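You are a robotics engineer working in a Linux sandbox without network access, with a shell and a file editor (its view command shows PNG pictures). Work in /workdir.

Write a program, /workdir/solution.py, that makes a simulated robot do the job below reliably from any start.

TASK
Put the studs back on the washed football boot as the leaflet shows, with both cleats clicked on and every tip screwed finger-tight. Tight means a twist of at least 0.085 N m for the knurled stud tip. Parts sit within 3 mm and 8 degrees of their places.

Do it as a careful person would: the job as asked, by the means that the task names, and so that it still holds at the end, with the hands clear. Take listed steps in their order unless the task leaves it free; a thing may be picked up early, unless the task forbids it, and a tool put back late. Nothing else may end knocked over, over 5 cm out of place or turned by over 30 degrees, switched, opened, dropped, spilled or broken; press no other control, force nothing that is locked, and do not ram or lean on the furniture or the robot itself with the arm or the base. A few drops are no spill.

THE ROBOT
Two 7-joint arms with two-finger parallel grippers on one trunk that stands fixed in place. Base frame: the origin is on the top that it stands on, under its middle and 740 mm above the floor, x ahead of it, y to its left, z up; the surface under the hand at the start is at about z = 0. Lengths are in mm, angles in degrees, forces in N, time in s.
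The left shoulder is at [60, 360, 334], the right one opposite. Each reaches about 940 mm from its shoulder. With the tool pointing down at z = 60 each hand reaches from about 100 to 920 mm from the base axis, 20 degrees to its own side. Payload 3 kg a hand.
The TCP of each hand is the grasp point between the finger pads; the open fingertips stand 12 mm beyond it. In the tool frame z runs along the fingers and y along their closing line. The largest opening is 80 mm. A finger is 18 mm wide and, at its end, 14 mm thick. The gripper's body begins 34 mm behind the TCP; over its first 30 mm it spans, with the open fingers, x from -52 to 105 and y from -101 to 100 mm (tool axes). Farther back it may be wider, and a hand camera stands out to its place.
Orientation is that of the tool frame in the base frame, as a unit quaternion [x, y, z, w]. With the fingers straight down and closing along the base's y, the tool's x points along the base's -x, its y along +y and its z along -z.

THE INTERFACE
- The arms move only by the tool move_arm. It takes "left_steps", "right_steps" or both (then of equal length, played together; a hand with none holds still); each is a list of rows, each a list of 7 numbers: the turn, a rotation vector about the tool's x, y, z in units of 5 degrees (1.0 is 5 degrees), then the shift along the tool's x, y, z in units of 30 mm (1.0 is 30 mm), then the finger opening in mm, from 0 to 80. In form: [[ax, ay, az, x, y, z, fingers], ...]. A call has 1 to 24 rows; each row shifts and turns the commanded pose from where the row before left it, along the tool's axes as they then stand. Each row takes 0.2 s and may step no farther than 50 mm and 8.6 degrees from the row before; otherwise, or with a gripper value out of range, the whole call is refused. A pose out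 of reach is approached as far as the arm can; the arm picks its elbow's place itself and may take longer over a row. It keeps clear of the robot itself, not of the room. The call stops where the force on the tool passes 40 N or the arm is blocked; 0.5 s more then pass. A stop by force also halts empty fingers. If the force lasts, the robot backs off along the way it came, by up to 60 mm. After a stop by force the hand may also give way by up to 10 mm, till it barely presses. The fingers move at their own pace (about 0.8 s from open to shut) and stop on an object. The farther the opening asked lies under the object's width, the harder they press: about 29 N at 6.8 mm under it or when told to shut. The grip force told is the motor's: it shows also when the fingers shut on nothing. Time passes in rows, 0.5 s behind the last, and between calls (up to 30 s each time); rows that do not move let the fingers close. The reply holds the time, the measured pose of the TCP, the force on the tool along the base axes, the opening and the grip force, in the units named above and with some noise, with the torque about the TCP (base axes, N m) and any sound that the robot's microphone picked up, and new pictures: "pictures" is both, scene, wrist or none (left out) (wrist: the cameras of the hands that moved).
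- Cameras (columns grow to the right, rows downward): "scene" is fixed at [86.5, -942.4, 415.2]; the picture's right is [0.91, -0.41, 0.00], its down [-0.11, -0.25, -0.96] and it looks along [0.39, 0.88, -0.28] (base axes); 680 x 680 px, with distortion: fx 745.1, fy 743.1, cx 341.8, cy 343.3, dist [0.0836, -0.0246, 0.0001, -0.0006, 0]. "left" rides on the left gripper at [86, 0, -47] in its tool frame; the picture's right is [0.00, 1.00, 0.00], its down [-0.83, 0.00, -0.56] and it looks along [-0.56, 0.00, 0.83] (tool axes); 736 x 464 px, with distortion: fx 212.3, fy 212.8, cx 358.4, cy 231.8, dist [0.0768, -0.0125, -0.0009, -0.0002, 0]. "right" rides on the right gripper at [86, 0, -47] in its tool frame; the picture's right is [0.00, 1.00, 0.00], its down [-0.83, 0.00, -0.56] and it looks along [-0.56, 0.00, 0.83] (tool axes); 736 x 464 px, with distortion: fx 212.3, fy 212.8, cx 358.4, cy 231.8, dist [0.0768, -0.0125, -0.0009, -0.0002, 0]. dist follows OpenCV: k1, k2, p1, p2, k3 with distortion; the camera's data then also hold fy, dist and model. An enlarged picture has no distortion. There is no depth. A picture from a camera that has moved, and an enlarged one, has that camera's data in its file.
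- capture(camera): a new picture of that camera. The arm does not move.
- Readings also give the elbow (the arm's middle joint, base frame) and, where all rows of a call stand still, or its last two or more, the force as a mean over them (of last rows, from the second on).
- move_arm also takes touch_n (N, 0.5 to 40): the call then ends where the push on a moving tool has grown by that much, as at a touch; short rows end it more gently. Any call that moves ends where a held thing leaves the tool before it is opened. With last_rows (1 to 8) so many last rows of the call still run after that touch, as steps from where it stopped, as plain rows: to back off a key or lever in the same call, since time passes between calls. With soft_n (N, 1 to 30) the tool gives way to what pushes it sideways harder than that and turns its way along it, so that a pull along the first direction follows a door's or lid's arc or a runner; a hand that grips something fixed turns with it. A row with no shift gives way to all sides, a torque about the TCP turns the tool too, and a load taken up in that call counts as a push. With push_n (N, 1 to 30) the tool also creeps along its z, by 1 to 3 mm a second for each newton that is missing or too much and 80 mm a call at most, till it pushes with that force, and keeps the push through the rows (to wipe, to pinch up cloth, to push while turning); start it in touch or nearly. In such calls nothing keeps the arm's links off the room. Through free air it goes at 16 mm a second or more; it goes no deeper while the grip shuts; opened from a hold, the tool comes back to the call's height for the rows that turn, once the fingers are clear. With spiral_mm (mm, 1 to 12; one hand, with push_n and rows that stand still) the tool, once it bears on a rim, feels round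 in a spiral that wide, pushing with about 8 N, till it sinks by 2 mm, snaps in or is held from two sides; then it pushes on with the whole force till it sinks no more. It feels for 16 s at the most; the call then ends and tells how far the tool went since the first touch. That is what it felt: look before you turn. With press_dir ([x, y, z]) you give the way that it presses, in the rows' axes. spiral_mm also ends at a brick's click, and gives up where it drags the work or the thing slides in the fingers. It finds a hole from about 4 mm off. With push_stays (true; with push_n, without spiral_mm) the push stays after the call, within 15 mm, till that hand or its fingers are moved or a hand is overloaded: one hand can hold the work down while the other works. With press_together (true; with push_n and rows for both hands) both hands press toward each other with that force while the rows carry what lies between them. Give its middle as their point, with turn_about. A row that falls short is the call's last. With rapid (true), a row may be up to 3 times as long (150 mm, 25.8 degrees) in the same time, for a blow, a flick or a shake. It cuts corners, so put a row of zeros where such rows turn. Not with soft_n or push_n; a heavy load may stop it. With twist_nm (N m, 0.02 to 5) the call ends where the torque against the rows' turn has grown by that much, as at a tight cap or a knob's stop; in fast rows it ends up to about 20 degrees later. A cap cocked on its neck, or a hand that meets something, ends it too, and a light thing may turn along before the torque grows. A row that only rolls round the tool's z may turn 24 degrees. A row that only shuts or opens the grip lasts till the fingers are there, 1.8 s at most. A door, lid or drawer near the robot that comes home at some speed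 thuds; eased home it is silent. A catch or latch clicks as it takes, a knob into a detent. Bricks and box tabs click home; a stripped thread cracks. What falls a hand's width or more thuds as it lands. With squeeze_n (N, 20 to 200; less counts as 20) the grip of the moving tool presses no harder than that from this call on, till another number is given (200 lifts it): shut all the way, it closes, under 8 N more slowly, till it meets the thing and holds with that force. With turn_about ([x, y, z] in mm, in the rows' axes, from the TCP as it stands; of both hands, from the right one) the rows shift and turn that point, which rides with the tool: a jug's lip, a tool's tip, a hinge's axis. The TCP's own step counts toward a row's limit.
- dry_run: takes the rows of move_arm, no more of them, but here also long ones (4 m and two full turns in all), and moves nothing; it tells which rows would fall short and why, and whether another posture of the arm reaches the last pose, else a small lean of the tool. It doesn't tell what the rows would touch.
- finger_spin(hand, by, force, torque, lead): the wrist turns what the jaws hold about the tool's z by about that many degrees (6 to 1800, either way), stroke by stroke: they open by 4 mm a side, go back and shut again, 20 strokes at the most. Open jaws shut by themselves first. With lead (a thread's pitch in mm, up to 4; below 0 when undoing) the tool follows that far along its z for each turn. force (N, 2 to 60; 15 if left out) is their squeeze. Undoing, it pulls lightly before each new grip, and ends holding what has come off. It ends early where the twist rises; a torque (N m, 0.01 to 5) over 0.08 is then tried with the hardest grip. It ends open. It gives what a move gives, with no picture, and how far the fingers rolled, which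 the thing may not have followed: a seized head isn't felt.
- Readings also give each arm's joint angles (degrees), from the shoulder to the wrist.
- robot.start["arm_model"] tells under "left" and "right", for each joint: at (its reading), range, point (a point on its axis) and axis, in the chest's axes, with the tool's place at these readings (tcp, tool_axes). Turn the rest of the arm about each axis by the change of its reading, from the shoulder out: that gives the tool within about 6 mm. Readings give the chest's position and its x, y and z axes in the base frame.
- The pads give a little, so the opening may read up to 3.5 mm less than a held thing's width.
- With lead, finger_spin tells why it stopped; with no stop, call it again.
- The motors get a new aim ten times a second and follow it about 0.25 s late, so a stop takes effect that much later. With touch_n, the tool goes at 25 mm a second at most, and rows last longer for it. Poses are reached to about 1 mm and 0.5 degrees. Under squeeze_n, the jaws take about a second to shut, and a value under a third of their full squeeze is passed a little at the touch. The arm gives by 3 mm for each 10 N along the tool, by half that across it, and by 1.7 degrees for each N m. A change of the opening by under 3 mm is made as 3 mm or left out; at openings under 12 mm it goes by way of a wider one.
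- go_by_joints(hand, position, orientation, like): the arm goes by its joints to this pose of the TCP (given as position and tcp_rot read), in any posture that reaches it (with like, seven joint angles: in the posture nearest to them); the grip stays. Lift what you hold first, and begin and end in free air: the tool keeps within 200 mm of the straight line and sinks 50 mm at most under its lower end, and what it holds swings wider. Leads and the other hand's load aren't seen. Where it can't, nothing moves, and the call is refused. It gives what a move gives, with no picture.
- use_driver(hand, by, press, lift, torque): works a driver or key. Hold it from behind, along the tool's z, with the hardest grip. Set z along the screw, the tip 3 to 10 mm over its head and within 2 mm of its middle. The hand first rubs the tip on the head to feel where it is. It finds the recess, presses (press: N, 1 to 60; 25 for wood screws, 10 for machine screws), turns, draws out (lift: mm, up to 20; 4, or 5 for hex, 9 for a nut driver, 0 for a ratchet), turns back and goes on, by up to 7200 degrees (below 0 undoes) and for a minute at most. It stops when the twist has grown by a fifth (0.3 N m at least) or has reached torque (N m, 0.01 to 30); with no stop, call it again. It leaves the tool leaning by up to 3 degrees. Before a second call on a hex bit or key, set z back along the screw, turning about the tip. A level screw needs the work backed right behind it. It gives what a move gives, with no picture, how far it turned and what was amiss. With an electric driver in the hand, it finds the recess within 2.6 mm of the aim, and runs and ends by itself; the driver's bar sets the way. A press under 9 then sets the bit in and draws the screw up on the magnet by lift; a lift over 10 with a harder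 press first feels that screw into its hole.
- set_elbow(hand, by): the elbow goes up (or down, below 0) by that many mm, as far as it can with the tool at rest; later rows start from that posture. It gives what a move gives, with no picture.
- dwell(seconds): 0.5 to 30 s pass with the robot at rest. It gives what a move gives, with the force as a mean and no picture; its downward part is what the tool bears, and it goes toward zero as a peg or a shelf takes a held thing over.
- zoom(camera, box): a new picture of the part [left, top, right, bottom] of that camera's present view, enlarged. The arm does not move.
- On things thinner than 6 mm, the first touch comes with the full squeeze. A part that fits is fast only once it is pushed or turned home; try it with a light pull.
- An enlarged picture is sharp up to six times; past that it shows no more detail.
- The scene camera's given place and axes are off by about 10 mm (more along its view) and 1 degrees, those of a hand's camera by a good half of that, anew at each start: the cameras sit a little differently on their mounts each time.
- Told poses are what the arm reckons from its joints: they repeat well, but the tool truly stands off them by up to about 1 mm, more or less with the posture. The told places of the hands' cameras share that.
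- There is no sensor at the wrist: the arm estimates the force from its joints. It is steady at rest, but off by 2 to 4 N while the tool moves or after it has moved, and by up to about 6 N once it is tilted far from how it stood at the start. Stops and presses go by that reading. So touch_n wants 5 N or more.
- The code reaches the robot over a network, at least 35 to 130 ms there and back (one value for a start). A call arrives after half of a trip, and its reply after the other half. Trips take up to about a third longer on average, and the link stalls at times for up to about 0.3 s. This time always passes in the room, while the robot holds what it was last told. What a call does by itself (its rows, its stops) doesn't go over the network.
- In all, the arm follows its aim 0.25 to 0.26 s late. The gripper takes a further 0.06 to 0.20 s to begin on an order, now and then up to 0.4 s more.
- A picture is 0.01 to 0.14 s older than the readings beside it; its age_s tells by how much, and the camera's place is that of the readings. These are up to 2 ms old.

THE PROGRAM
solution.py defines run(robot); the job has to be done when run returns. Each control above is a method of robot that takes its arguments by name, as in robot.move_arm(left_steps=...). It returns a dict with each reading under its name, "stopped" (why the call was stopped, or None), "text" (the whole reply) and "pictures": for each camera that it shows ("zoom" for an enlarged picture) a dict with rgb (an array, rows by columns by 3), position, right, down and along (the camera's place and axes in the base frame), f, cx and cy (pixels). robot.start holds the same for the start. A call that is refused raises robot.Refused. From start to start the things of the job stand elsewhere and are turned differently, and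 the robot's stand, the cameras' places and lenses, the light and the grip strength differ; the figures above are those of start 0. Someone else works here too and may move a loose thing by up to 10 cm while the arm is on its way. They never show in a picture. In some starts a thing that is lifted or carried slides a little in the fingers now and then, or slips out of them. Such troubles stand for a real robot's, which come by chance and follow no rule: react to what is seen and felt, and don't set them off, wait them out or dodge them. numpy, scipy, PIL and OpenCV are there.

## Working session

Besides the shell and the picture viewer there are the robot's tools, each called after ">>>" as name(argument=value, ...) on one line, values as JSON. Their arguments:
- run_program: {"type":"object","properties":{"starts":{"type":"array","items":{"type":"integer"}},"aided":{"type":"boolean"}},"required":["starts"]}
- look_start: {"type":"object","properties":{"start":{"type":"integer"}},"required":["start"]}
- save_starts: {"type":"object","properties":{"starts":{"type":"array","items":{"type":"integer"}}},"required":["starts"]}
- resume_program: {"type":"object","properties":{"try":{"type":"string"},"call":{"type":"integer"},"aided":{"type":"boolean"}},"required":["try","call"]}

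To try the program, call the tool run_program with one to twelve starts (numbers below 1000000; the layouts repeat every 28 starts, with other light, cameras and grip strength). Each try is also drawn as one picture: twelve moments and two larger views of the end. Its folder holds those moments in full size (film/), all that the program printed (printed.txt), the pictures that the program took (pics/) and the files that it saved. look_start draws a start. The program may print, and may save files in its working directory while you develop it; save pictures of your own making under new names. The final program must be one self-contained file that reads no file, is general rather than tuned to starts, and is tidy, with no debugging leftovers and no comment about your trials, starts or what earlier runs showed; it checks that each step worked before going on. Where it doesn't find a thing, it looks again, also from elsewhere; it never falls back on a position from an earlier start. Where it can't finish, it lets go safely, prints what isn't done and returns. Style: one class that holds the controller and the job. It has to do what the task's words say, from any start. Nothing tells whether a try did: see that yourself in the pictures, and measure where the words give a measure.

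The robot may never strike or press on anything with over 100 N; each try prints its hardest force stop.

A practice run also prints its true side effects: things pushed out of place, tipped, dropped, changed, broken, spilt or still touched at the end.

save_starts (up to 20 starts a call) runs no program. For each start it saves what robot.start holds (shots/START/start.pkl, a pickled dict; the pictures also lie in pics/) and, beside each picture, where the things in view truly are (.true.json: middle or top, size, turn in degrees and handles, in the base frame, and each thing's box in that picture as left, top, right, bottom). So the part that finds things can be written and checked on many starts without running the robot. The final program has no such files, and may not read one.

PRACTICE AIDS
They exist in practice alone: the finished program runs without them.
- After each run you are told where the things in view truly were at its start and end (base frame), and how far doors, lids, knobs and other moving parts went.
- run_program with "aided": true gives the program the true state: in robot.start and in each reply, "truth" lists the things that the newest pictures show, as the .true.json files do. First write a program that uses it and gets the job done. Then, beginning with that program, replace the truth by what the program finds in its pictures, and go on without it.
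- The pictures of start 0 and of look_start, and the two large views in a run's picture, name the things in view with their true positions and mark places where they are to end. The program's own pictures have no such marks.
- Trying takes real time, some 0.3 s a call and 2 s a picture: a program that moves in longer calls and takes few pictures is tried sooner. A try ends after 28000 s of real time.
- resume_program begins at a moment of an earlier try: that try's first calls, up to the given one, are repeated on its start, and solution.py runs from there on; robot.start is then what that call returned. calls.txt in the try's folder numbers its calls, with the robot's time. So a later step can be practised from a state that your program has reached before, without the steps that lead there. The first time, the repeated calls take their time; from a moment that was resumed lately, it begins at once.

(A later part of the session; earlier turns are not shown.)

```bash
cd /workdir; ls; wc -l job.py; cmp job.py v/job_047.py
```

```text
ba0.pkl
ba0.py
db.pkl
db.py
dbg.py
dims.py
exp1.py
exp2.py
exp20.py
exp21.py
exp22.py
exp23.py
exp24.py
exp3.py
exp30.py
exp31.py
exp32.py
exp33.py
exp34.py
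exp35.py
exp4.py
exp41.py
exp43.py
exp45.py
exp5.py
exp6.py
gridg.py
job.py
kv.py
lay.py
lib0.py
log.txt
meas.py
mk.sh
mock.py
mock2.py
mont.py
off.py
pics
pre0.py
probesB.pkl
probesF.pkl
probesR.pkl
runs
shots
solution.py
start0
t1.py
t10.py
t11.py
t12.py
t13.py
t14.py
t15.py
t16.py
t17.py
t18.py
t19.py
t2.py
t20.py
t21.py
t22.py
t23.py
t24.py
t25.py
t26.py
t27.py
t28.py
t29.py
t3.py
t30.py
t31.py
t32.py
t33.py
t34.py
t35.py
t36.py
t37.py
t38.py
t39.py
t4.py
t40.py
t41.py
t42.py
t43.py
t44.py
t45.py
t46.py
t47.py
t48.py
t49.py
t5.py
t50.py
t51.py
t52.py
t53.py
t54.py
t55.py
t56.py
t57.py
t58.py
t59.py
t6.py
t60.py
t61.py
t62.py
t63.py
t64.py
t65.py
t66.py
t67.py
t68.py
t69.py
t7.py
t70.py
t8.py
t9.py
v
1873 job.py
```

```bash
cd /workdir; grep -n "    def \|^def \|^class " job.py
```

```text
107:class Trouble(Exception):
111:class BootJob:
114:    def __init__(self, robot):
148:    def turn(axis, degrees):
159:    def attitude(self, yaw, tilt=0.0, bank=0.0):
164:    def unit(vector):
168:    def angle_between(first, second):
173:    def links(self, hand, joints):
181:    def postures(self, hand, place, axes, margin=5.0):
208:    def strain(self, hand, joints):
216:    def follow(self, hand, joints, poses):
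237:    def box_points(low, high, spacing):
243:    def gripper_shell(self):
256:    def finger_shell(self):
262:    def hand_points(self, opening):
267:    def arm_balls(self, hand, joints):
282:    def box_distance(points, low, high):
287:    def rod_distance(points, start, end, radius):
292:    def local(self, points, pose):
296:    def placed(self, points, pose):
301:    def hull_planes(sections):
307:    def boot_distance(self, points):
318:    def stud_distance(self, points):
324:    def seat_distance(self, points):
336:    def leaflet_distance(self, points):
342:    def room_distance(self, points):
357:    def base_distance(self, hand, points):
363:    def base_room(self, points):
367:    def slabs(self):
372:    def slab_distance(self, points):
376:    def pins(self):
379:    def low_distance(self, points, spare=None):
386:    def distances(self, points, spare=None):
394:    def hand_clearance(self, places, axes, opening):
399:    def arm_distances(self, hand, joints, partner):
410:    def arm_clearance(self, hand, joints, partner):
413:    def all_balls(self, hand, joints):
421:    def ball_gap(first, first_radii, second, second_radii):
425:    def free_air(self, hand, joints):
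436:    def other(hand):
439:    def joints(self, hand):
442:    def pose(self, hand):
446:    def call(self, control, **arguments):
458:    def route(self, hand, goal):
466:        def farthest(first, second):
478:        def grown(tree, aim):
510:    def shifted(self, hand, joints, shift, spin):
516:    def legs(self, hand, goal):
523:    def travel(self, hand, goal):
542:    def sweep(self, hand, poses, **options):
553:    def glide(self, hand, place, axes=None, step=30.0, **options):
562:    def fingers(self, hand, opening, **options):
568:    def best_posture(self, hand, place, axes, clearance=15.0):
579:    def parked(self, hand, work):
585:    def park(self, hand, work):
593:    def make_room(self, hand):
604:    def lens_in_tool(self, hand):
611:    def lens_at(self, hand, place, axes):
617:    def viewpoint(self, picture, mount=None):
623:    def project(self, picture, points, mount=None):
637:    def within(picture, pixels, border=0):
640:    def photograph(self, hand, box=None):
647:    def zoom(self, hand, points, margin):
657:    def in_sight(self, picture, points):
677:    def sight_map(self, picture, grid):
683:    def level_grid(middle, half, pitch):
688:    def sample(self, picture, grid, image=None):
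694:    def can_see(self, eye, target, margin):
699:    def look_at(self, hand, target, distances, attitudes, raised=0.0):
714:    def look_down(self, hand, target, heights):
718:    def handiest(self, spot):
725:    def greenness(rgb):
730:    def likeness(image, pattern):
735:    def spot_boot(self, picture):
737:        def brass(pose):
751:    def spot_leaflet(self, picture):
771:    def get_bearings(self, hand):
793:    def find_boot_again(self):
806:    def bush_ring(self, picture, near, reach, collared=False):
825:    def on_sole(self, hand, points, sole=None):
830:    def calibrate(self, hand):
860:    def adjust(self, hand, sightings):
864:        def misses(values):
877:    def outline(self, picture, part, jaws=None):
908:    def ribs(self, picture, part):
919:    def edges_in(self, picture, points, tangents):
924:    def scale_at(self, picture, point):
929:    def cut_out(self, picture, point, radius, scale):
941:    def slopes(rgb, blur):
947:    def edge_strength(across, down, normals):
954:    def borne_out(self, picture, slopes, points, tangents):
960:    def all_round(self, picture, slopes, part):
971:    def search(self, picture, guesses, reach, jaws=None, plane=np.eye(3)[:2], ribbed=False):
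998:    def refine(self, picture, part, play, hinge=None, jaws=None):
1003:        def posed(values):
1007:        def fit(values):
1026:    def table_grid(self, level, pitch):
1030:    def hues(rgb):
1036:    def tiles(self, spot):
1044:    def find_boards(self, pictures):
1067:    def ground(self, point):
1078:    def round_spots(self, picture, grid):
1099:    def stances(self, kind, spot, step):
1105:    def resting(self, kind, spot, axis):
1111:    def underside(part):
1118:    def tilt_of(part):
1121:    def kinds_at(self, picture, spot):
1128:    def is_fixture(self, spot):
1133:    def parts_in(self, picture, grid):
1149:    def survey(self, spots):
1168:    def look_around(self):
1175:    def take_stock(self):
1182:    def inspect(self, part):
1192:    def examine(self, hand, listed):
1194:        def credit(part):
1221:    def alike(first, second):
1227:    def leeway(self, places, axes, opening, spare):
1234:    def crampedness(tall, low):
1237:    def way_out(self, place, axes, veer=0):
1241:    def way_in(self, place, axes, opening, spare, veer=0):
1255:    def reach(self, hand, way):
1272:    def best_plan(self, hand, ways):
1281:    def enter(self, plan):
1288:    def advance(self, plan, index):
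1296:    def leave(self, hand):
1307:    def ease(self, hand):
1314:    def settle(self, hand, place, axes=None):
1321:    def descend(self, hand, place, heights):
1328:    def feel_down(self, hand, level):
1334:    def in_tool(self, part, place, axes):
1337:    def between_pads(self, part, place, axes):
1343:    def in_room(self, held, place, axes):
1347:    def lean_of(held):
1352:    def pad_depth(axes, opening):
1357:    def grip_pose(self, part, grip):
1369:    def grip_way(self, part, grip, veer=0):
1377:    def polished(self, part, grip, rounds):
1391:    def grips(self, part, tilts, only_roomy=False, anyhow=False):
1421:    def straight_grip(self, part, hands):
1428:    def free_spots(self, spare):
1442:    def releases(self, hand, held, tilts, spare, every=False):
1465:    def plan_standing(self, hand, held, hands, spare):
1476:    def plan_lying(self, hand, held, spare):
1487:    def plan_fetch(self, parts, hands):
1504:    def choose(self, kind, hands):
1510:        def stubborn(part):
1525:    def pick(self, plan):
1556:    def check_grip(self, hand):
1570:    def put_aside(self, hand, hands):
1586:    def fetch(self, kind, hands):
1598:    def plan_seat(self, hand, kind, seat):
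1621:    def open_bushes(self, seat):
1626:    def sight_bushes(self, hand, bushes):
1641:    def sight_seat(self, hand, seat):
1653:    def bare(self, picture, bush):
1660:    def sunk(self, hand, seat):
1665:    def offer(self, hand, seat):
1687:    def press(self, hand, force, rolls=(0,) * 6):
1692:    def wriggle(self, hand, seat, depth):
1700:    def let_go(self, hand):
1706:    def click_on(self, hand, seat):
1715:    def press_home(self, hand):
1724:    def slip_on(self, hand, seat):
1730:    def roll(self, hand, angle, lead=0.0):
1737:    def screw_in(self, hand, seat):
1757:    def tighten(self, hand):
1766:    def excess(self, hand, kind, seat):
1774:    def make_good(self, hand, kind, seat):
1801:    def next_step(self):
1819:    def pending(self):
1823:    def recover(self):
1838:    def persist(self, step, *arguments):
1849:    def withdraw(self):
1854:    def run(self):
1872:def run(robot):
```

```bash
cd /workdir; sed -n 1,146p job.py
```

```text
"""Puts the cleats, collars and tips back on a football boot that stands sole up.

Lengths are in mm, angles in degrees; places are in the base frame unless a name says otherwise.
"""
import itertools
from collections import Counter
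from operator import itemgetter

import cv2
import numpy as np
from scipy.optimize import least_squares, minimize
from scipy.spatial import ConvexHull
from scipy.spatial.distance import cdist
from scipy.spatial.transform import Rotation

HANDS = ("left", "right")
UP = np.array([0.0, 0.0, 1.0])
COST = itemgetter("cost")

# The arms: link offsets in each link's own axes, and the signs that mirror the left arm's joints.
UPPER_ARM = np.array([82.5, 0.0, 316.0])
FOREARM = np.array([-82.5, 0.0, 384.0])
WRIST = np.array([-88.0, 0.0, 207.0])
MIRROR = {"left": np.array([-1, 1, -1, 1, -1, 1, -1]), "right": np.ones(7)}
# How far the fingertips stand beyond the TCP, and the opening under which the fingers are empty.
FINGERTIP = 12.0
EMPTY = 3.5
# The posture of an idle arm, a place of work that is near neither arm's base, and where a hand with a part can wait.
PARKED = np.array([0.0, -40, 0, 65, 0, 90, -30])
AFAR = np.array([700.0, 0, 0])
REFUGES = {"left": np.array([330.0, 180, 230]), "right": np.array([330.0, -180, 230])}
# A journey's least bend of the wrist, and the rounds of finding its route: (clearance, steps, ceiling for a part).
WRIST_BEND = 5.0
ROUTINGS = ((25, 50, 250), (14, 120, 250), (14, 200, 340), (8, 300, 380), (8, 400, np.inf))
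# Balls (x, y, z, radius) that enclose a hand with its camera, in the tool frame.
PALM = np.array([[0, y, z, 48] for y in (-65, 0, 65) for z in (-60, -110)]
                + [[0, -35, -10, 32], [0, 35, -10, 32], [90, 0, -67, 24], [50, 0, -80, 24]], float)

# The leaflet: the lean of its face, and its green drawings as (across, up the face, half width, half height).
LEAFLET_LEAN = np.radians(63.0)
DRAWINGS = np.array([[152, 197, 46, 19], [58, 182, 48, 27], [-67, 174, 37, 23], [-173, 170, 24, 23],
                     [134, 51, 68, 30], [32, 39, 38, 27], [-53, 74, 48, 20], [-151, 68, 47, 16]])

# The wooden boards and the plate of the boot's stand (length, width, height), and the shoulders of the board's pins.
BOARDS = {"peg board": (200, 100, 12), "block": (150, 100, 18)}
PLATE = (100, 154, 10)
PINS = np.array([[x, y, 16.0] for x in (-75, -25, 25, 75) for y in (-25, 25)])

# The boot, from its middle, with the heel toward +y: its seats, the height of a bush's rim and of the sole, the
# stand's bolts, and sections of its body as (y, half width, level where it narrows, underside, half width there).
BUSHES = np.array([[-21, 91, 150.0], [21, 91, 150.0], [-28, -5, 146.4], [28, -5, 146.4],
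                   [-29, -50, 146.4], [29, -50, 146.4]])
PEGS = np.array([[0, -27, 147.3], [-3, -90, 147.3]])
SEATS = np.vstack([BUSHES, PEGS])
RIM = 1.1
SOLE = 141.0
DECK = 143.5
BOLTS = np.array([[x, y, 12] for x in (-38, 38) for y in (-9, 119)])
SECTIONS = [(-131, 8, 115, 110, 4), (-120, 25, 116, 105, 14), (-100, 38, 118, 97, 16), (-70, 46, 116, 86, 18),
            (-45, 48, 112, 75, 20), (-20, 46, 106, 63, 20), (10, 43, 98, 41, 18), (80, 39, 98, 42, 23),
            (100, 37, 98, 42, 20), (115, 29, 98, 43, 13), (125, 16, 100, 55, 6), (130, 6, 100, 95, 3)]

# The leaflet's steps, in their order.
STEPS = [(kind, seat) for kind, seats in (("cleat", PEGS), ("orange", BUSHES[:2]), ("tip", BUSHES[:2]),
                                          ("white", BUSHES[2:]), ("tip", BUSHES[2:])) for seat in seats]
COLLARS = ("orange", "white")
NAMES = {"cleat": "cleat", "orange": "orange collar", "white": "white collar", "tip": "tip"}
# How far the top of each part stands over its seat's top when it is home, and by how much that may be missed.
TOPS = {"cleat": 10.0, "orange": 4.1, "white": 4.1, "tip": 14.5}
SEATED = 1.6
# Screwing: the thread's pitch, and the twists (N m) that are asked for, the second if the fingers slip at the first.
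PITCH = 0.8
TWISTS = (0.105, 0.09)
# Rolls of the tool, to and fro, that ease a part onto its seat.
WRIGGLE = (13, 13, -13, -13, -13, -13, 13, 13)
# Grips at the table: tilts of the tool, veerings of the way out of a cramped one, and the most that a roomy one costs.
TILTS = (0, 8, -8, 16, -16, 24, -24, -30, 30, -36, 37, 44, 47, 50, 55, 60)
VEERS = [size * np.array([x, y, 0]) for size in (0.15, 0.4) for x in (-1, 0, 1) for y in (-1, 0, 1)]
ROOMY = 4.0
# Places to look down on, from the boot's middle, in rounds.
LOOKOUTS = [np.array([[-100, 0], [70, 250], [120, 0], [70, -250]]),
            np.array([[-90, 170], [170, 150], [170, -150], [-90, -170]]),
            np.array([[20, 430], [230, 380], [300, 100], [20, -430]])]
# Places on the stand's plate that the boot hides from above.
NOOKS = np.array([[x, y, 0] for x in (-30, 30) for y in range(15, 110, 18)])
# The merit of a listed part that showed clearly from high above, and of one that was seen closely.
LIKELY = 1.35
SURE = 2.0

# The parts: (radius, height) outlines about their middles; the tilts at which they can rest; the height of the
# body that the pads take; how far above a standing part's foot the fingertips stay; the opening that they read.
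SHAPES = {
    "cleat": {"profile": np.array([[0, -1], [3.2, -1], [3.2, -7], [6.5, -7], [6.95, -6.5], [6.95, 1], [4.3, 6.95],
                                   [0, 6.95]]),
              "tilts": (0, 90, 113, 180), "grip": -3.0, "fingertips": 1.5, "width": 12.8},
    "orange": {"profile": np.array([[5.5, -4.3], [6.2, -5], [8.3, -5], [8.95, -4.3], [8.95, 4.3], [8.3, 5], [6.2, 5],
                                    [5.5, 4.3]]),
               "tilts": (0, 90), "grip": 0.0, "fingertips": 2.0, "width": 16.7},
    "white": {"profile": np.array([[5.5, -2.8], [6.2, -3.5], [8.3, -3.5], [8.95, -2.8], [8.95, 2.8], [8.3, 3.5],
                                   [6.2, 3.5], [5.5, 2.8]]),
              "tilts": (0, 90), "grip": 0.0, "fingertips": 1.3, "width": 16.7},
    "tip": {"profile": np.array([[0, -8], [2.45, -8], [2.45, -2.5], [6.85, -2.5], [6.85, 5.5], [4.4, 8], [0, 8]]),
            "tilts": (0, 51, 90, 135, 180), "grip": 1.5, "fingertips": 6.8, "width": 12.6},
}


class Trouble(Exception):
    """A step did not work."""


class BootJob:
    """The controller of both arms and the job."""

    def __init__(self, robot):
        self.robot = robot
        self.state = robot.start
        model = robot.start["arm_model"]
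        self.shoulder = {h: np.add(robot.start["chest position"], model[h]["point"][1]) for h in HANDS}
        self.limits = {h: np.array(model[h]["range"], float) for h in HANDS}
        self.opening = dict.fromkeys(HANDS, 80.0)
        self.mount = {h: np.zeros(6) for h in HANDS}
        self.lens = {h: self.lens_in_tool(h) for h in HANDS}
        self.tint = {h: np.ones(3, np.float32) for h in HANDS}
        self.sole = {}
        self.boot = None
        self.leaflet = None
        self.boards = {}
        self.loose = []
        self.blanks = []
        self.lost = []
        self.failed = []
        self.memo = {}
        self.dice = np.random.default_rng(0)
        self.done = {}
        self.begun = set()
        self.doubted = set()
        self.adrift = False
        self.snapped = False
        self.underway = None
        self.held = dict.fromkeys(HANDS)
        self.inside = dict.fromkeys(HANDS)
        self.shell, self.finger = self.gripper_shell(), self.finger_shell()
        self.hulls = self.hull_planes(SECTIONS[:6]), self.hull_planes(SECTIONS[5:])

    # ------------------------------------------------------------------ geometry
```

```bash
cd /workdir; sed -n 1500,1873p job.py
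```

```text
                    break
        anyhow = (plan for part in parts if self.tilt_of(part) for plan in self.grips(part, TILTS, anyhow=True))
        return next(anyhow, None)

    def choose(self, kind, hands):
        """The plan for the next grip toward a part of this kind. It looks around if there is none.

        Any part that lies on the sole or in a cramped place comes first, since every stud takes more of the room.
        A part at which three tries have failed comes last.
        """
        def stubborn(part):
            return sum(np.linalg.norm(plan["places"][0] - part["at"]) < 25 for plan in self.failed) >= 3

        for _ in itertools.chain([None], self.look_around()):
            wanted = [part for part in self.loose if part["kind"] in dict(self.pending()) and part["merit"] == SURE]
            urgent = [part for part in wanted
                      if part["at"][2] > SOLE or not any(self.grips(part, TILTS, only_roomy=True))]
            kindred = [part for part in self.loose if part["kind"] == kind]
            for parts, last in ((urgent, False), (kindred, False), (kindred, True)):
                plan = self.plan_fetch([part for part in parts if stubborn(part) == last], hands)
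                if plan:
                    return plan
        self.blanks = []
        raise Trouble(f"no {NAMES[kind]} is to be found within reach")

    def pick(self, plan):
        """Grips a part after a close look. Tells the plan as it went, or None if the look showed something else."""
        hand, listed = plan["hand"], plan["part"]
        self.fingers(hand, plan["opening"])
        self.enter(plan)
        part = self.examine(hand, listed)
        if part and self.alike(part, listed):
            swing = np.angle(complex(*part["axis"][:2]) * complex(*listed["axis"][:2]).conjugate(), deg=True)
            turns = [swing] if self.tilt_of(part) % 180 else (0, -2, 2, -4, 4)
            ways = [self.grip_way(part, plan["grip"] + [turn, 0, 0, 0, 0], plan["veer"]) for turn in turns]
            plan = self.best_plan(hand, ways) or (plan if np.linalg.norm(part["at"] - listed["at"]) < 1.2 else None)
        else:
            plan = None
        if plan is None:
            self.leave(hand)
            if part is None:
                self.survey([listed["at"]])
            return None
        self.advance(plan, 1)
        self.descend(hand, plan["places"][0], (7, 5, 3.2, 1.6, 0))
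        if (abs(self.pose(hand)[0] - plan["places"][0]) > [2.5, 2.5, 1.5]).any():
            raise Trouble(f"the fingers met something beside the {NAMES[part['kind']]}")
        width = self.fingers(hand, 0)
        if width < EMPTY or self.tilt_of(part) == 0 and abs(width - SHAPES[part["kind"]]["width"] - 0.3) > 1.8:
            self.fingers(hand, plan["opening"])
            raise Trouble(f"the fingers missed the {NAMES[part['kind']]}")
        self.loose = [known for known in self.loose if known is not part]
        self.held[hand] = self.between_pads(part, *self.pose(hand))
        self.leave(hand)
        return plan

    def check_grip(self, hand):
        """Looks at the part in the fingers and notes how it sits there."""
        place, axes = self.pose(hand)
        part = self.in_room(self.held[hand], place, axes)
        jaws = place, axes, self.state[f"{hand}_width"]
        picture = self.cut_out(self.zoom(hand, part["at"], 14), part["at"], 18, 9)
        guesses = [{**part, "axis": Rotation.from_rotvec(swing * axes[:, 1], degrees=True).apply(part["axis"])}
                   for swing in (0, -10, 10, -20, 20, -35, 35)]
        guesses = self.search(picture, guesses, 6, jaws, axes[:, :2].T * [[1], [0.15]])
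        part = max((self.refine(picture, guess, (axes * [3, 0.6, 0.3]).T, axes[:, 1], jaws) for guess in guesses[:3]),
                   key=itemgetter("fit"))
        self.held[hand] = self.in_tool(part, place, axes)
        return self.held[hand]

    def put_aside(self, hand, hands):
        """Sets the held part down where it can be gripped better."""
        held = self.check_grip(hand)
        self.memo = {}
        plan = (self.plan_standing(hand, held, hands, None) or self.plan_standing(hand, held, HANDS, None)
                or self.plan_lying(hand, held, None) or next(self.releases(hand, held, [0], None), None))
        if plan is None:
            raise Trouble(f"there is no room to set the {NAMES[held['kind']]} down")
        self.enter(plan)
        self.advance(plan, 1)
        self.feel_down(hand, max(plan["places"][0][2] - 1.5, plan["floor"]))
        self.held[hand] = None
        self.fingers(hand, plan["opening"])
        self.loose.insert(0, plan["part"])
        self.leave(hand)

    def fetch(self, kind, hands):
        """Gets a part of this kind upright into one of the hands, and tells which."""
        for _ in range(16):
            plan = self.pick(self.choose(kind, hands))
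            if plan and plan["part"]["kind"] == kind and not plan["grip"][1:].any() and plan["hand"] in hands:
                return plan["hand"]
            if plan:
                self.put_aside(plan["hand"], hands)
        raise Trouble(f"no {NAMES[kind]} could be gripped upright")

    # ------------------------------------------------------------------ the work on the sole

    def plan_seat(self, hand, kind, seat):
        """The plan to come straight down on a seat with room to roll the wrist, for a tip by a long stroke, or None."""
        places = self.on_sole(hand, seat) + np.outer([12, 20, 30, 42, 58, 72], UP)
        inward = self.unit(self.placed(np.array([0, -20, 0]), self.boot) - places[0] * [1, 1, 0])
        rolls = np.arange(-10, 241, 10) if kind == "tip" else np.arange(-30, 31, 15)
        low, high = self.limits[hand][6]
        idle = self.parked(self.other(hand), places[0])
        plans = []
        for yaw in range(0, 360, 15):
            way = {"places": places, "axes": self.attitude(yaw), "room": places[:, 2] - 190, "cost": 0}
            plan = self.reach(hand, way)
            if plan is None:
                continue
            rolled = plan["inmost"] + np.outer(rolls, np.eye(7)[6] * MIRROR[hand])
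            _, _, tcp, axes = self.links(hand, rolled)
            free = ((self.arm_clearance(hand, rolled, idle) > 5) & (self.hand_clearance(tcp + 25 * UP, axes[6], 24) > 1)
                    & (rolled[:, 6] > low + 15) & (rolled[:, 6] < high - 15))
            stroke = np.r_[-99, rolls][np.argmin(np.r_[free, False])]
            if stroke >= (60 if kind == "tip" else 30):
                awkward = (240 - stroke) / 40 if kind == "tip" else -0.5 * inward @ plan["axes"][:, 0]
                plans.append({**plan, "stroke": stroke - 10, "cost": plan["cost"] + awkward})
        return min(plans, key=COST, default=None)

    def open_bushes(self, seat):
        """The bushes without a tip, the nearest to a seat first."""
        bushes = BUSHES[np.linalg.norm(BUSHES - seat, axis=1).argsort(kind="stable")]
        return bushes[[self.done.get(tuple(bush)) != "tip" for bush in bushes]]

    def sight_bushes(self, hand, bushes):
        """Finds the boot anew by these open bushes. Tells the picture, or None if too few of them show."""
        picture = self.zoom(hand, self.on_sole(hand, bushes), 20)
        rings = [(bush, *self.bush_ring(picture, self.on_sole(hand, bush), 9, tuple(bush) in self.done))
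                 for bush in bushes]
        pairs = np.array([(self.on_sole(hand, bush), ring) for bush, ring, quality in rings if quality > 0.5])
        if len(pairs) < (len(bushes) + 1) // 2:
            return None
        expected, seen = (pairs @ [1, 1j, 0]).T
        spin = np.exp(1j * np.angle(np.vdot(expected - expected.mean(), seen) + 1))
        for sole in [self.boot, *self.sole.values()]:
            middle = (complex(*sole[:2]) - expected.mean()) * spin + seen.mean()
            sole[:3] = middle.real, middle.imag, sole[2] + np.angle(spin, deg=True)
        return picture

    def sight_seat(self, hand, seat):
        """Tells where a seat is, from a look at it or, for a peg, at the bushes around it."""
        bushes = self.open_bushes(seat)
        picture = self.sight_bushes(hand, bushes[:1 if (bushes[0] == seat).all() else 4])
        if picture is None:
            self.adrift = True
            raise Trouble("the bushes are not where they were")
        if tuple(seat) in self.done.keys() - self.doubted and self.bare(picture, self.on_sole(hand, seat)):
            self.doubted.add(tuple(seat))
            raise Trouble(f"the {NAMES[self.done.pop(tuple(seat))]} has come off its bush")
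        return self.on_sole(hand, seat)

    def bare(self, picture, bush):
        """Whether the green sole shows on both sides of a bush, where a collar would be."""
        away = np.degrees(np.arctan2(*(bush - self.viewpoint(picture)[0])[1::-1]))
        flanks = np.array([self.turn(2, away + np.r_[-120:-59:5, 60:121:5]) @ [radius, 0, TOPS["white"]]
                           for radius in (6.7, 7.3, 7.9)])
        return (self.greenness(self.sample(picture, bush + flanks)) > 0.08).mean() > 0.45

    def sunk(self, hand, seat):
        """How far the held part's foot is under the top of its seat."""
        foot = self.underside(self.in_room(self.held[hand], *self.pose(hand))) - self.sole[hand][3]
        return seat[2] + RIM * (self.held[hand]["kind"] != "cleat") - foot

    def offer(self, hand, seat):
        """Lowers the held part onto its seat till it touches.

        Unless the part has slid, the look before the grip tells best where it sits across the pads.
        """
        plan, gripped = self.inside[hand], self.held[hand]
        kind, seen = gripped["kind"], self.check_grip(hand)
        sight = seen["at"] - self.lens[hand]["position"]
        change = seen["at"] - gripped["at"]
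        slide = change - sight * change[2] / sight[2]
        if (seen["fit"] < 0.35 or min(abs(change[0]), abs(slide[0])) > (2.2 if kind == "tip" else 3.0)
                or abs(self.lean_of(seen)) > 7 or abs(self.state[f"{hand}_width"] - SHAPES[kind]["width"]) > 0.9):
            raise Trouble(f"the {NAMES[kind]} has shifted in the fingers")
        self.held[hand] = {**gripped, "at": gripped["at"] + slide * [0.25, 1, 0]}
        place = self.sight_seat(hand, seat) - plan["axes"] @ self.held[hand]["at"]
        place[2] = self.pose(hand)[0][2] + self.sunk(hand, seat)
        self.glide(hand, place + 18 * UP, plan["axes"])
        self.descend(hand, place, (13, 9, 5.5, 3))
        for _ in range(3):
            if self.sunk(hand, seat) < -1.2:
                self.feel_down(hand, place[2] - 10)

    def press(self, hand, force, rolls=(0,) * 6):
        """Pushes along the tool with a steady force while it rolls by these steps."""
        rows = [[0, 0, roll / 5, 0, 0, 0, self.opening[hand]] for roll in rolls]
        self.call("move_arm", **{f"{hand}_steps": rows}, push_n=force)

    def wriggle(self, hand, seat, depth):
        """Twists the held part to and fro under a light push till it has slid so deep onto its seat."""
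        for _ in range(4):
            if self.sunk(hand, seat) < depth:
                self.press(hand, 8, WRIGGLE)
        if self.sunk(hand, seat) < depth:
            raise Trouble(f"the {NAMES[self.held[hand]['kind']]} does not go onto its seat")

    def let_go(self, hand):
        """Opens the fingers around a part on the sole."""
        self.ease(hand)
        held, self.held[hand] = self.held[hand], None
        self.fingers(hand, SHAPES[held["kind"]]["width"] + 7)

    def click_on(self, hand, seat):
        """Stands the held cleat on its peg and presses it home."""
        self.snapped = False
        self.offer(hand, seat)
        self.wriggle(hand, seat, 1.8)
        self.let_go(hand)
        self.excess(hand, "cleat", seat)
        self.press_home(hand)

    def press_home(self, hand):
        """Presses on the cleat under the shut fingertips, harder each time, till it snaps."""
        for force in (10, 14, 18, 22, 26, 30, 30):
            if not self.snapped:
                self.press(hand, force)
        self.ease(hand)
        if not self.snapped:
            raise Trouble("the cleat does not snap on")

    def slip_on(self, hand, seat):
        """Slips the held collar over its bush."""
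        self.offer(hand, seat)
        self.wriggle(hand, seat, 2.8)
        self.let_go(hand)

    def roll(self, hand, angle, lead=0.0):
        """Rolls the tool about its own axis while it follows a thread of this pitch."""
        count = int(abs(angle) / 23) + 1
        row = [0, 0, angle / count / 5, 0, 0, lead * angle / count / 360 / 30, self.opening[hand]]
        if self.call("move_arm", **{f"{hand}_steps": [row] * count})["stopped"]:
            raise Trouble(f"the {hand} wrist was stopped in its turn")

    def screw_in(self, hand, seat):
        """Starts the held tip in its bush, runs it most of the way down in long strokes, and tightens it."""
        plan = self.inside[hand]
        self.offer(hand, seat)
        if self.sunk(hand, seat) < -2.2:
            raise Trouble("the tip does not reach its bush")
        self.held[hand] = None
        self.glide(hand, self.pose(hand)[0] - UP)
        strokes = int(np.ceil(900 / plan["stroke"]))
        for stroke in range(1, strokes + 1):
            self.roll(hand, 900 / strokes, PITCH)
            level = self.on_sole(hand, seat)[2] + RIM + 19.3 - PITCH * 2.5 * stroke / strokes
            place = np.r_[self.pose(hand)[0][:2], level]
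            self.fingers(hand, 19)
            self.roll(hand, -900 / strokes)
            self.settle(hand, place, plan["axes"])
            if stroke < strokes and abs(self.fingers(hand, 0) - SHAPES["tip"]["width"]) > 2:
                raise Trouble("the tip does not stand in its bush")
        self.tighten(hand)

    def tighten(self, hand):
        """Turns the tip between the fingers on till the wrist feels the twist."""
        self.opening[hand] = 21.0
        for twist in TWISTS[:1] * 4 + TWISTS[1:]:
            reply = self.call("finger_spin", hand=hand, by=400, force=60, torque=twist, lead=PITCH)
            if "rose to the torque" in (reply["stopped"] or ""):
                return
        raise Trouble("the tip does not get tight")

    def excess(self, hand, kind, seat):
        """Feels with shut fingertips how far the top of what is on a seat stands above where it should."""
        level = self.on_sole(hand, seat)[2] + TOPS[kind] + FINGERTIP
        self.glide(hand, np.r_[self.pose(hand)[0][:2], level + 9])
        self.fingers(hand, 0)
        self.feel_down(hand, level - 4)
        return self.pose(hand)[0][2] - level

    def make_good(self, hand, kind, seat):
        """Tells whether an earlier attempt has left its part on the seat; if so, it drives the part home.

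        It goes by feel; a collar stands so little over its bush that a look helps to decide.
        """
        self.fingers(hand, 0)
        self.enter(self.plan_seat(hand, kind, seat))
        if len(self.open_bushes(seat)) > 2:
            self.sight_bushes(hand, self.open_bushes(seat)[1:5])
        bare = kind in COLLARS and self.bare(self.zoom(hand, self.on_sole(hand, seat), 20), self.on_sole(hand, seat))
        excess = self.excess(hand, kind, seat)
        if excess < (-SEATED / 2 if bare else -SEATED):
            self.begun.remove((kind, *seat))
            self.leave(hand)
            self.survey([self.on_sole(hand, seat)])
            return False
        if kind == "cleat":
            self.press_home(hand)
        elif kind == "tip":
            self.glide(hand, self.pose(hand)[0] + 3 * UP)
            self.fingers(hand, 21)
            self.descend(hand, self.on_sole(hand, seat) + (RIM + 16.3 + excess) * UP, (8, 5, 2.5, 0))
            self.tighten(hand)
        else:
            self.press(hand, 8, WRIGGLE)
        return True

    def next_step(self):
        """Puts the next part on its seat and checks that it is home."""
        kind, seat = self.pending()[0]
        plans = {hand: self.plan_seat(hand, kind, seat) for hand in self.sole}
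        hands = sorted(filter(plans.get, plans), key=lambda hand: plans[hand]["cost"])
        if not hands:
            raise Trouble(f"no hand reaches the seat of the {NAMES[kind]}")
        hand = hands[0]
        if (kind, *seat) not in self.begun or not self.make_good(hand, kind, seat):
            hand = self.fetch(kind, hands)
            self.begun.add((kind, *seat))
            self.enter(self.plan_seat(hand, kind, seat))
            {"cleat": self.click_on, "tip": self.screw_in}.get(kind, self.slip_on)(hand, seat)
        if abs(self.excess(hand, kind, seat)) > SEATED:
            raise Trouble(f"the {NAMES[kind]} is not home")
        self.done[tuple(seat)], self.underway = kind, None
        self.leave(hand)

    def pending(self):
        """The leaflet's steps that are still to be done."""
        return [(kind, seat) for kind, seat in STEPS if self.done.get(tuple(seat)) not in (kind, "tip")]

    def recover(self):
        """Gets both hands out and empty after a step that did not work, and looks for what has moved or fallen."""
        self.failed += filter(None, [self.underway])
        self.underway = None
        for hand in HANDS:
            if not self.held[hand] and not self.opening[hand] and self.state[f"{hand}_width"] > EMPTY:
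                self.fingers(hand, 21)
            self.leave(hand)
        if self.adrift:
            self.find_boot_again()
        for hand in filter(self.held.get, HANDS):
            self.put_aside(hand, HANDS)
        while self.lost:
            self.survey([self.lost.pop()])

    def persist(self, step, *arguments):
        """Does a step, and tries again from free air when it does not work."""
        for tries_left in range(7, -1, -1):
            try:
                self.recover()
                return step(*arguments)
            except (Trouble, self.robot.Refused) as trouble:
                if not tries_left:
                    raise Trouble(trouble) from None
                print(f"Trying again: {trouble}")

    def withdraw(self):
        """Takes both arms clear of the work."""
        for hand in HANDS:
            self.park(hand, AFAR)

    def run(self):
        """Does the whole job and tells what is left undone."""
        try:
            for hand in HANDS:
                self.persist(self.get_bearings, hand)
            self.persist(self.take_stock)
            while self.pending():
                self.persist(self.next_step)
        except Trouble as trouble:
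            print(f"Giving up: {trouble}")
        try:
            self.persist(self.withdraw)
        except Trouble as trouble:
            print(f"The arms stay where they are: {trouble}")
        undone = ", ".join(NAMES[kind] for kind, _ in self.pending())
        print(f"Not fitted: {undone}" if undone else "All studs are on the boot.")


def run(robot):
    BootJob(robot).run()
```

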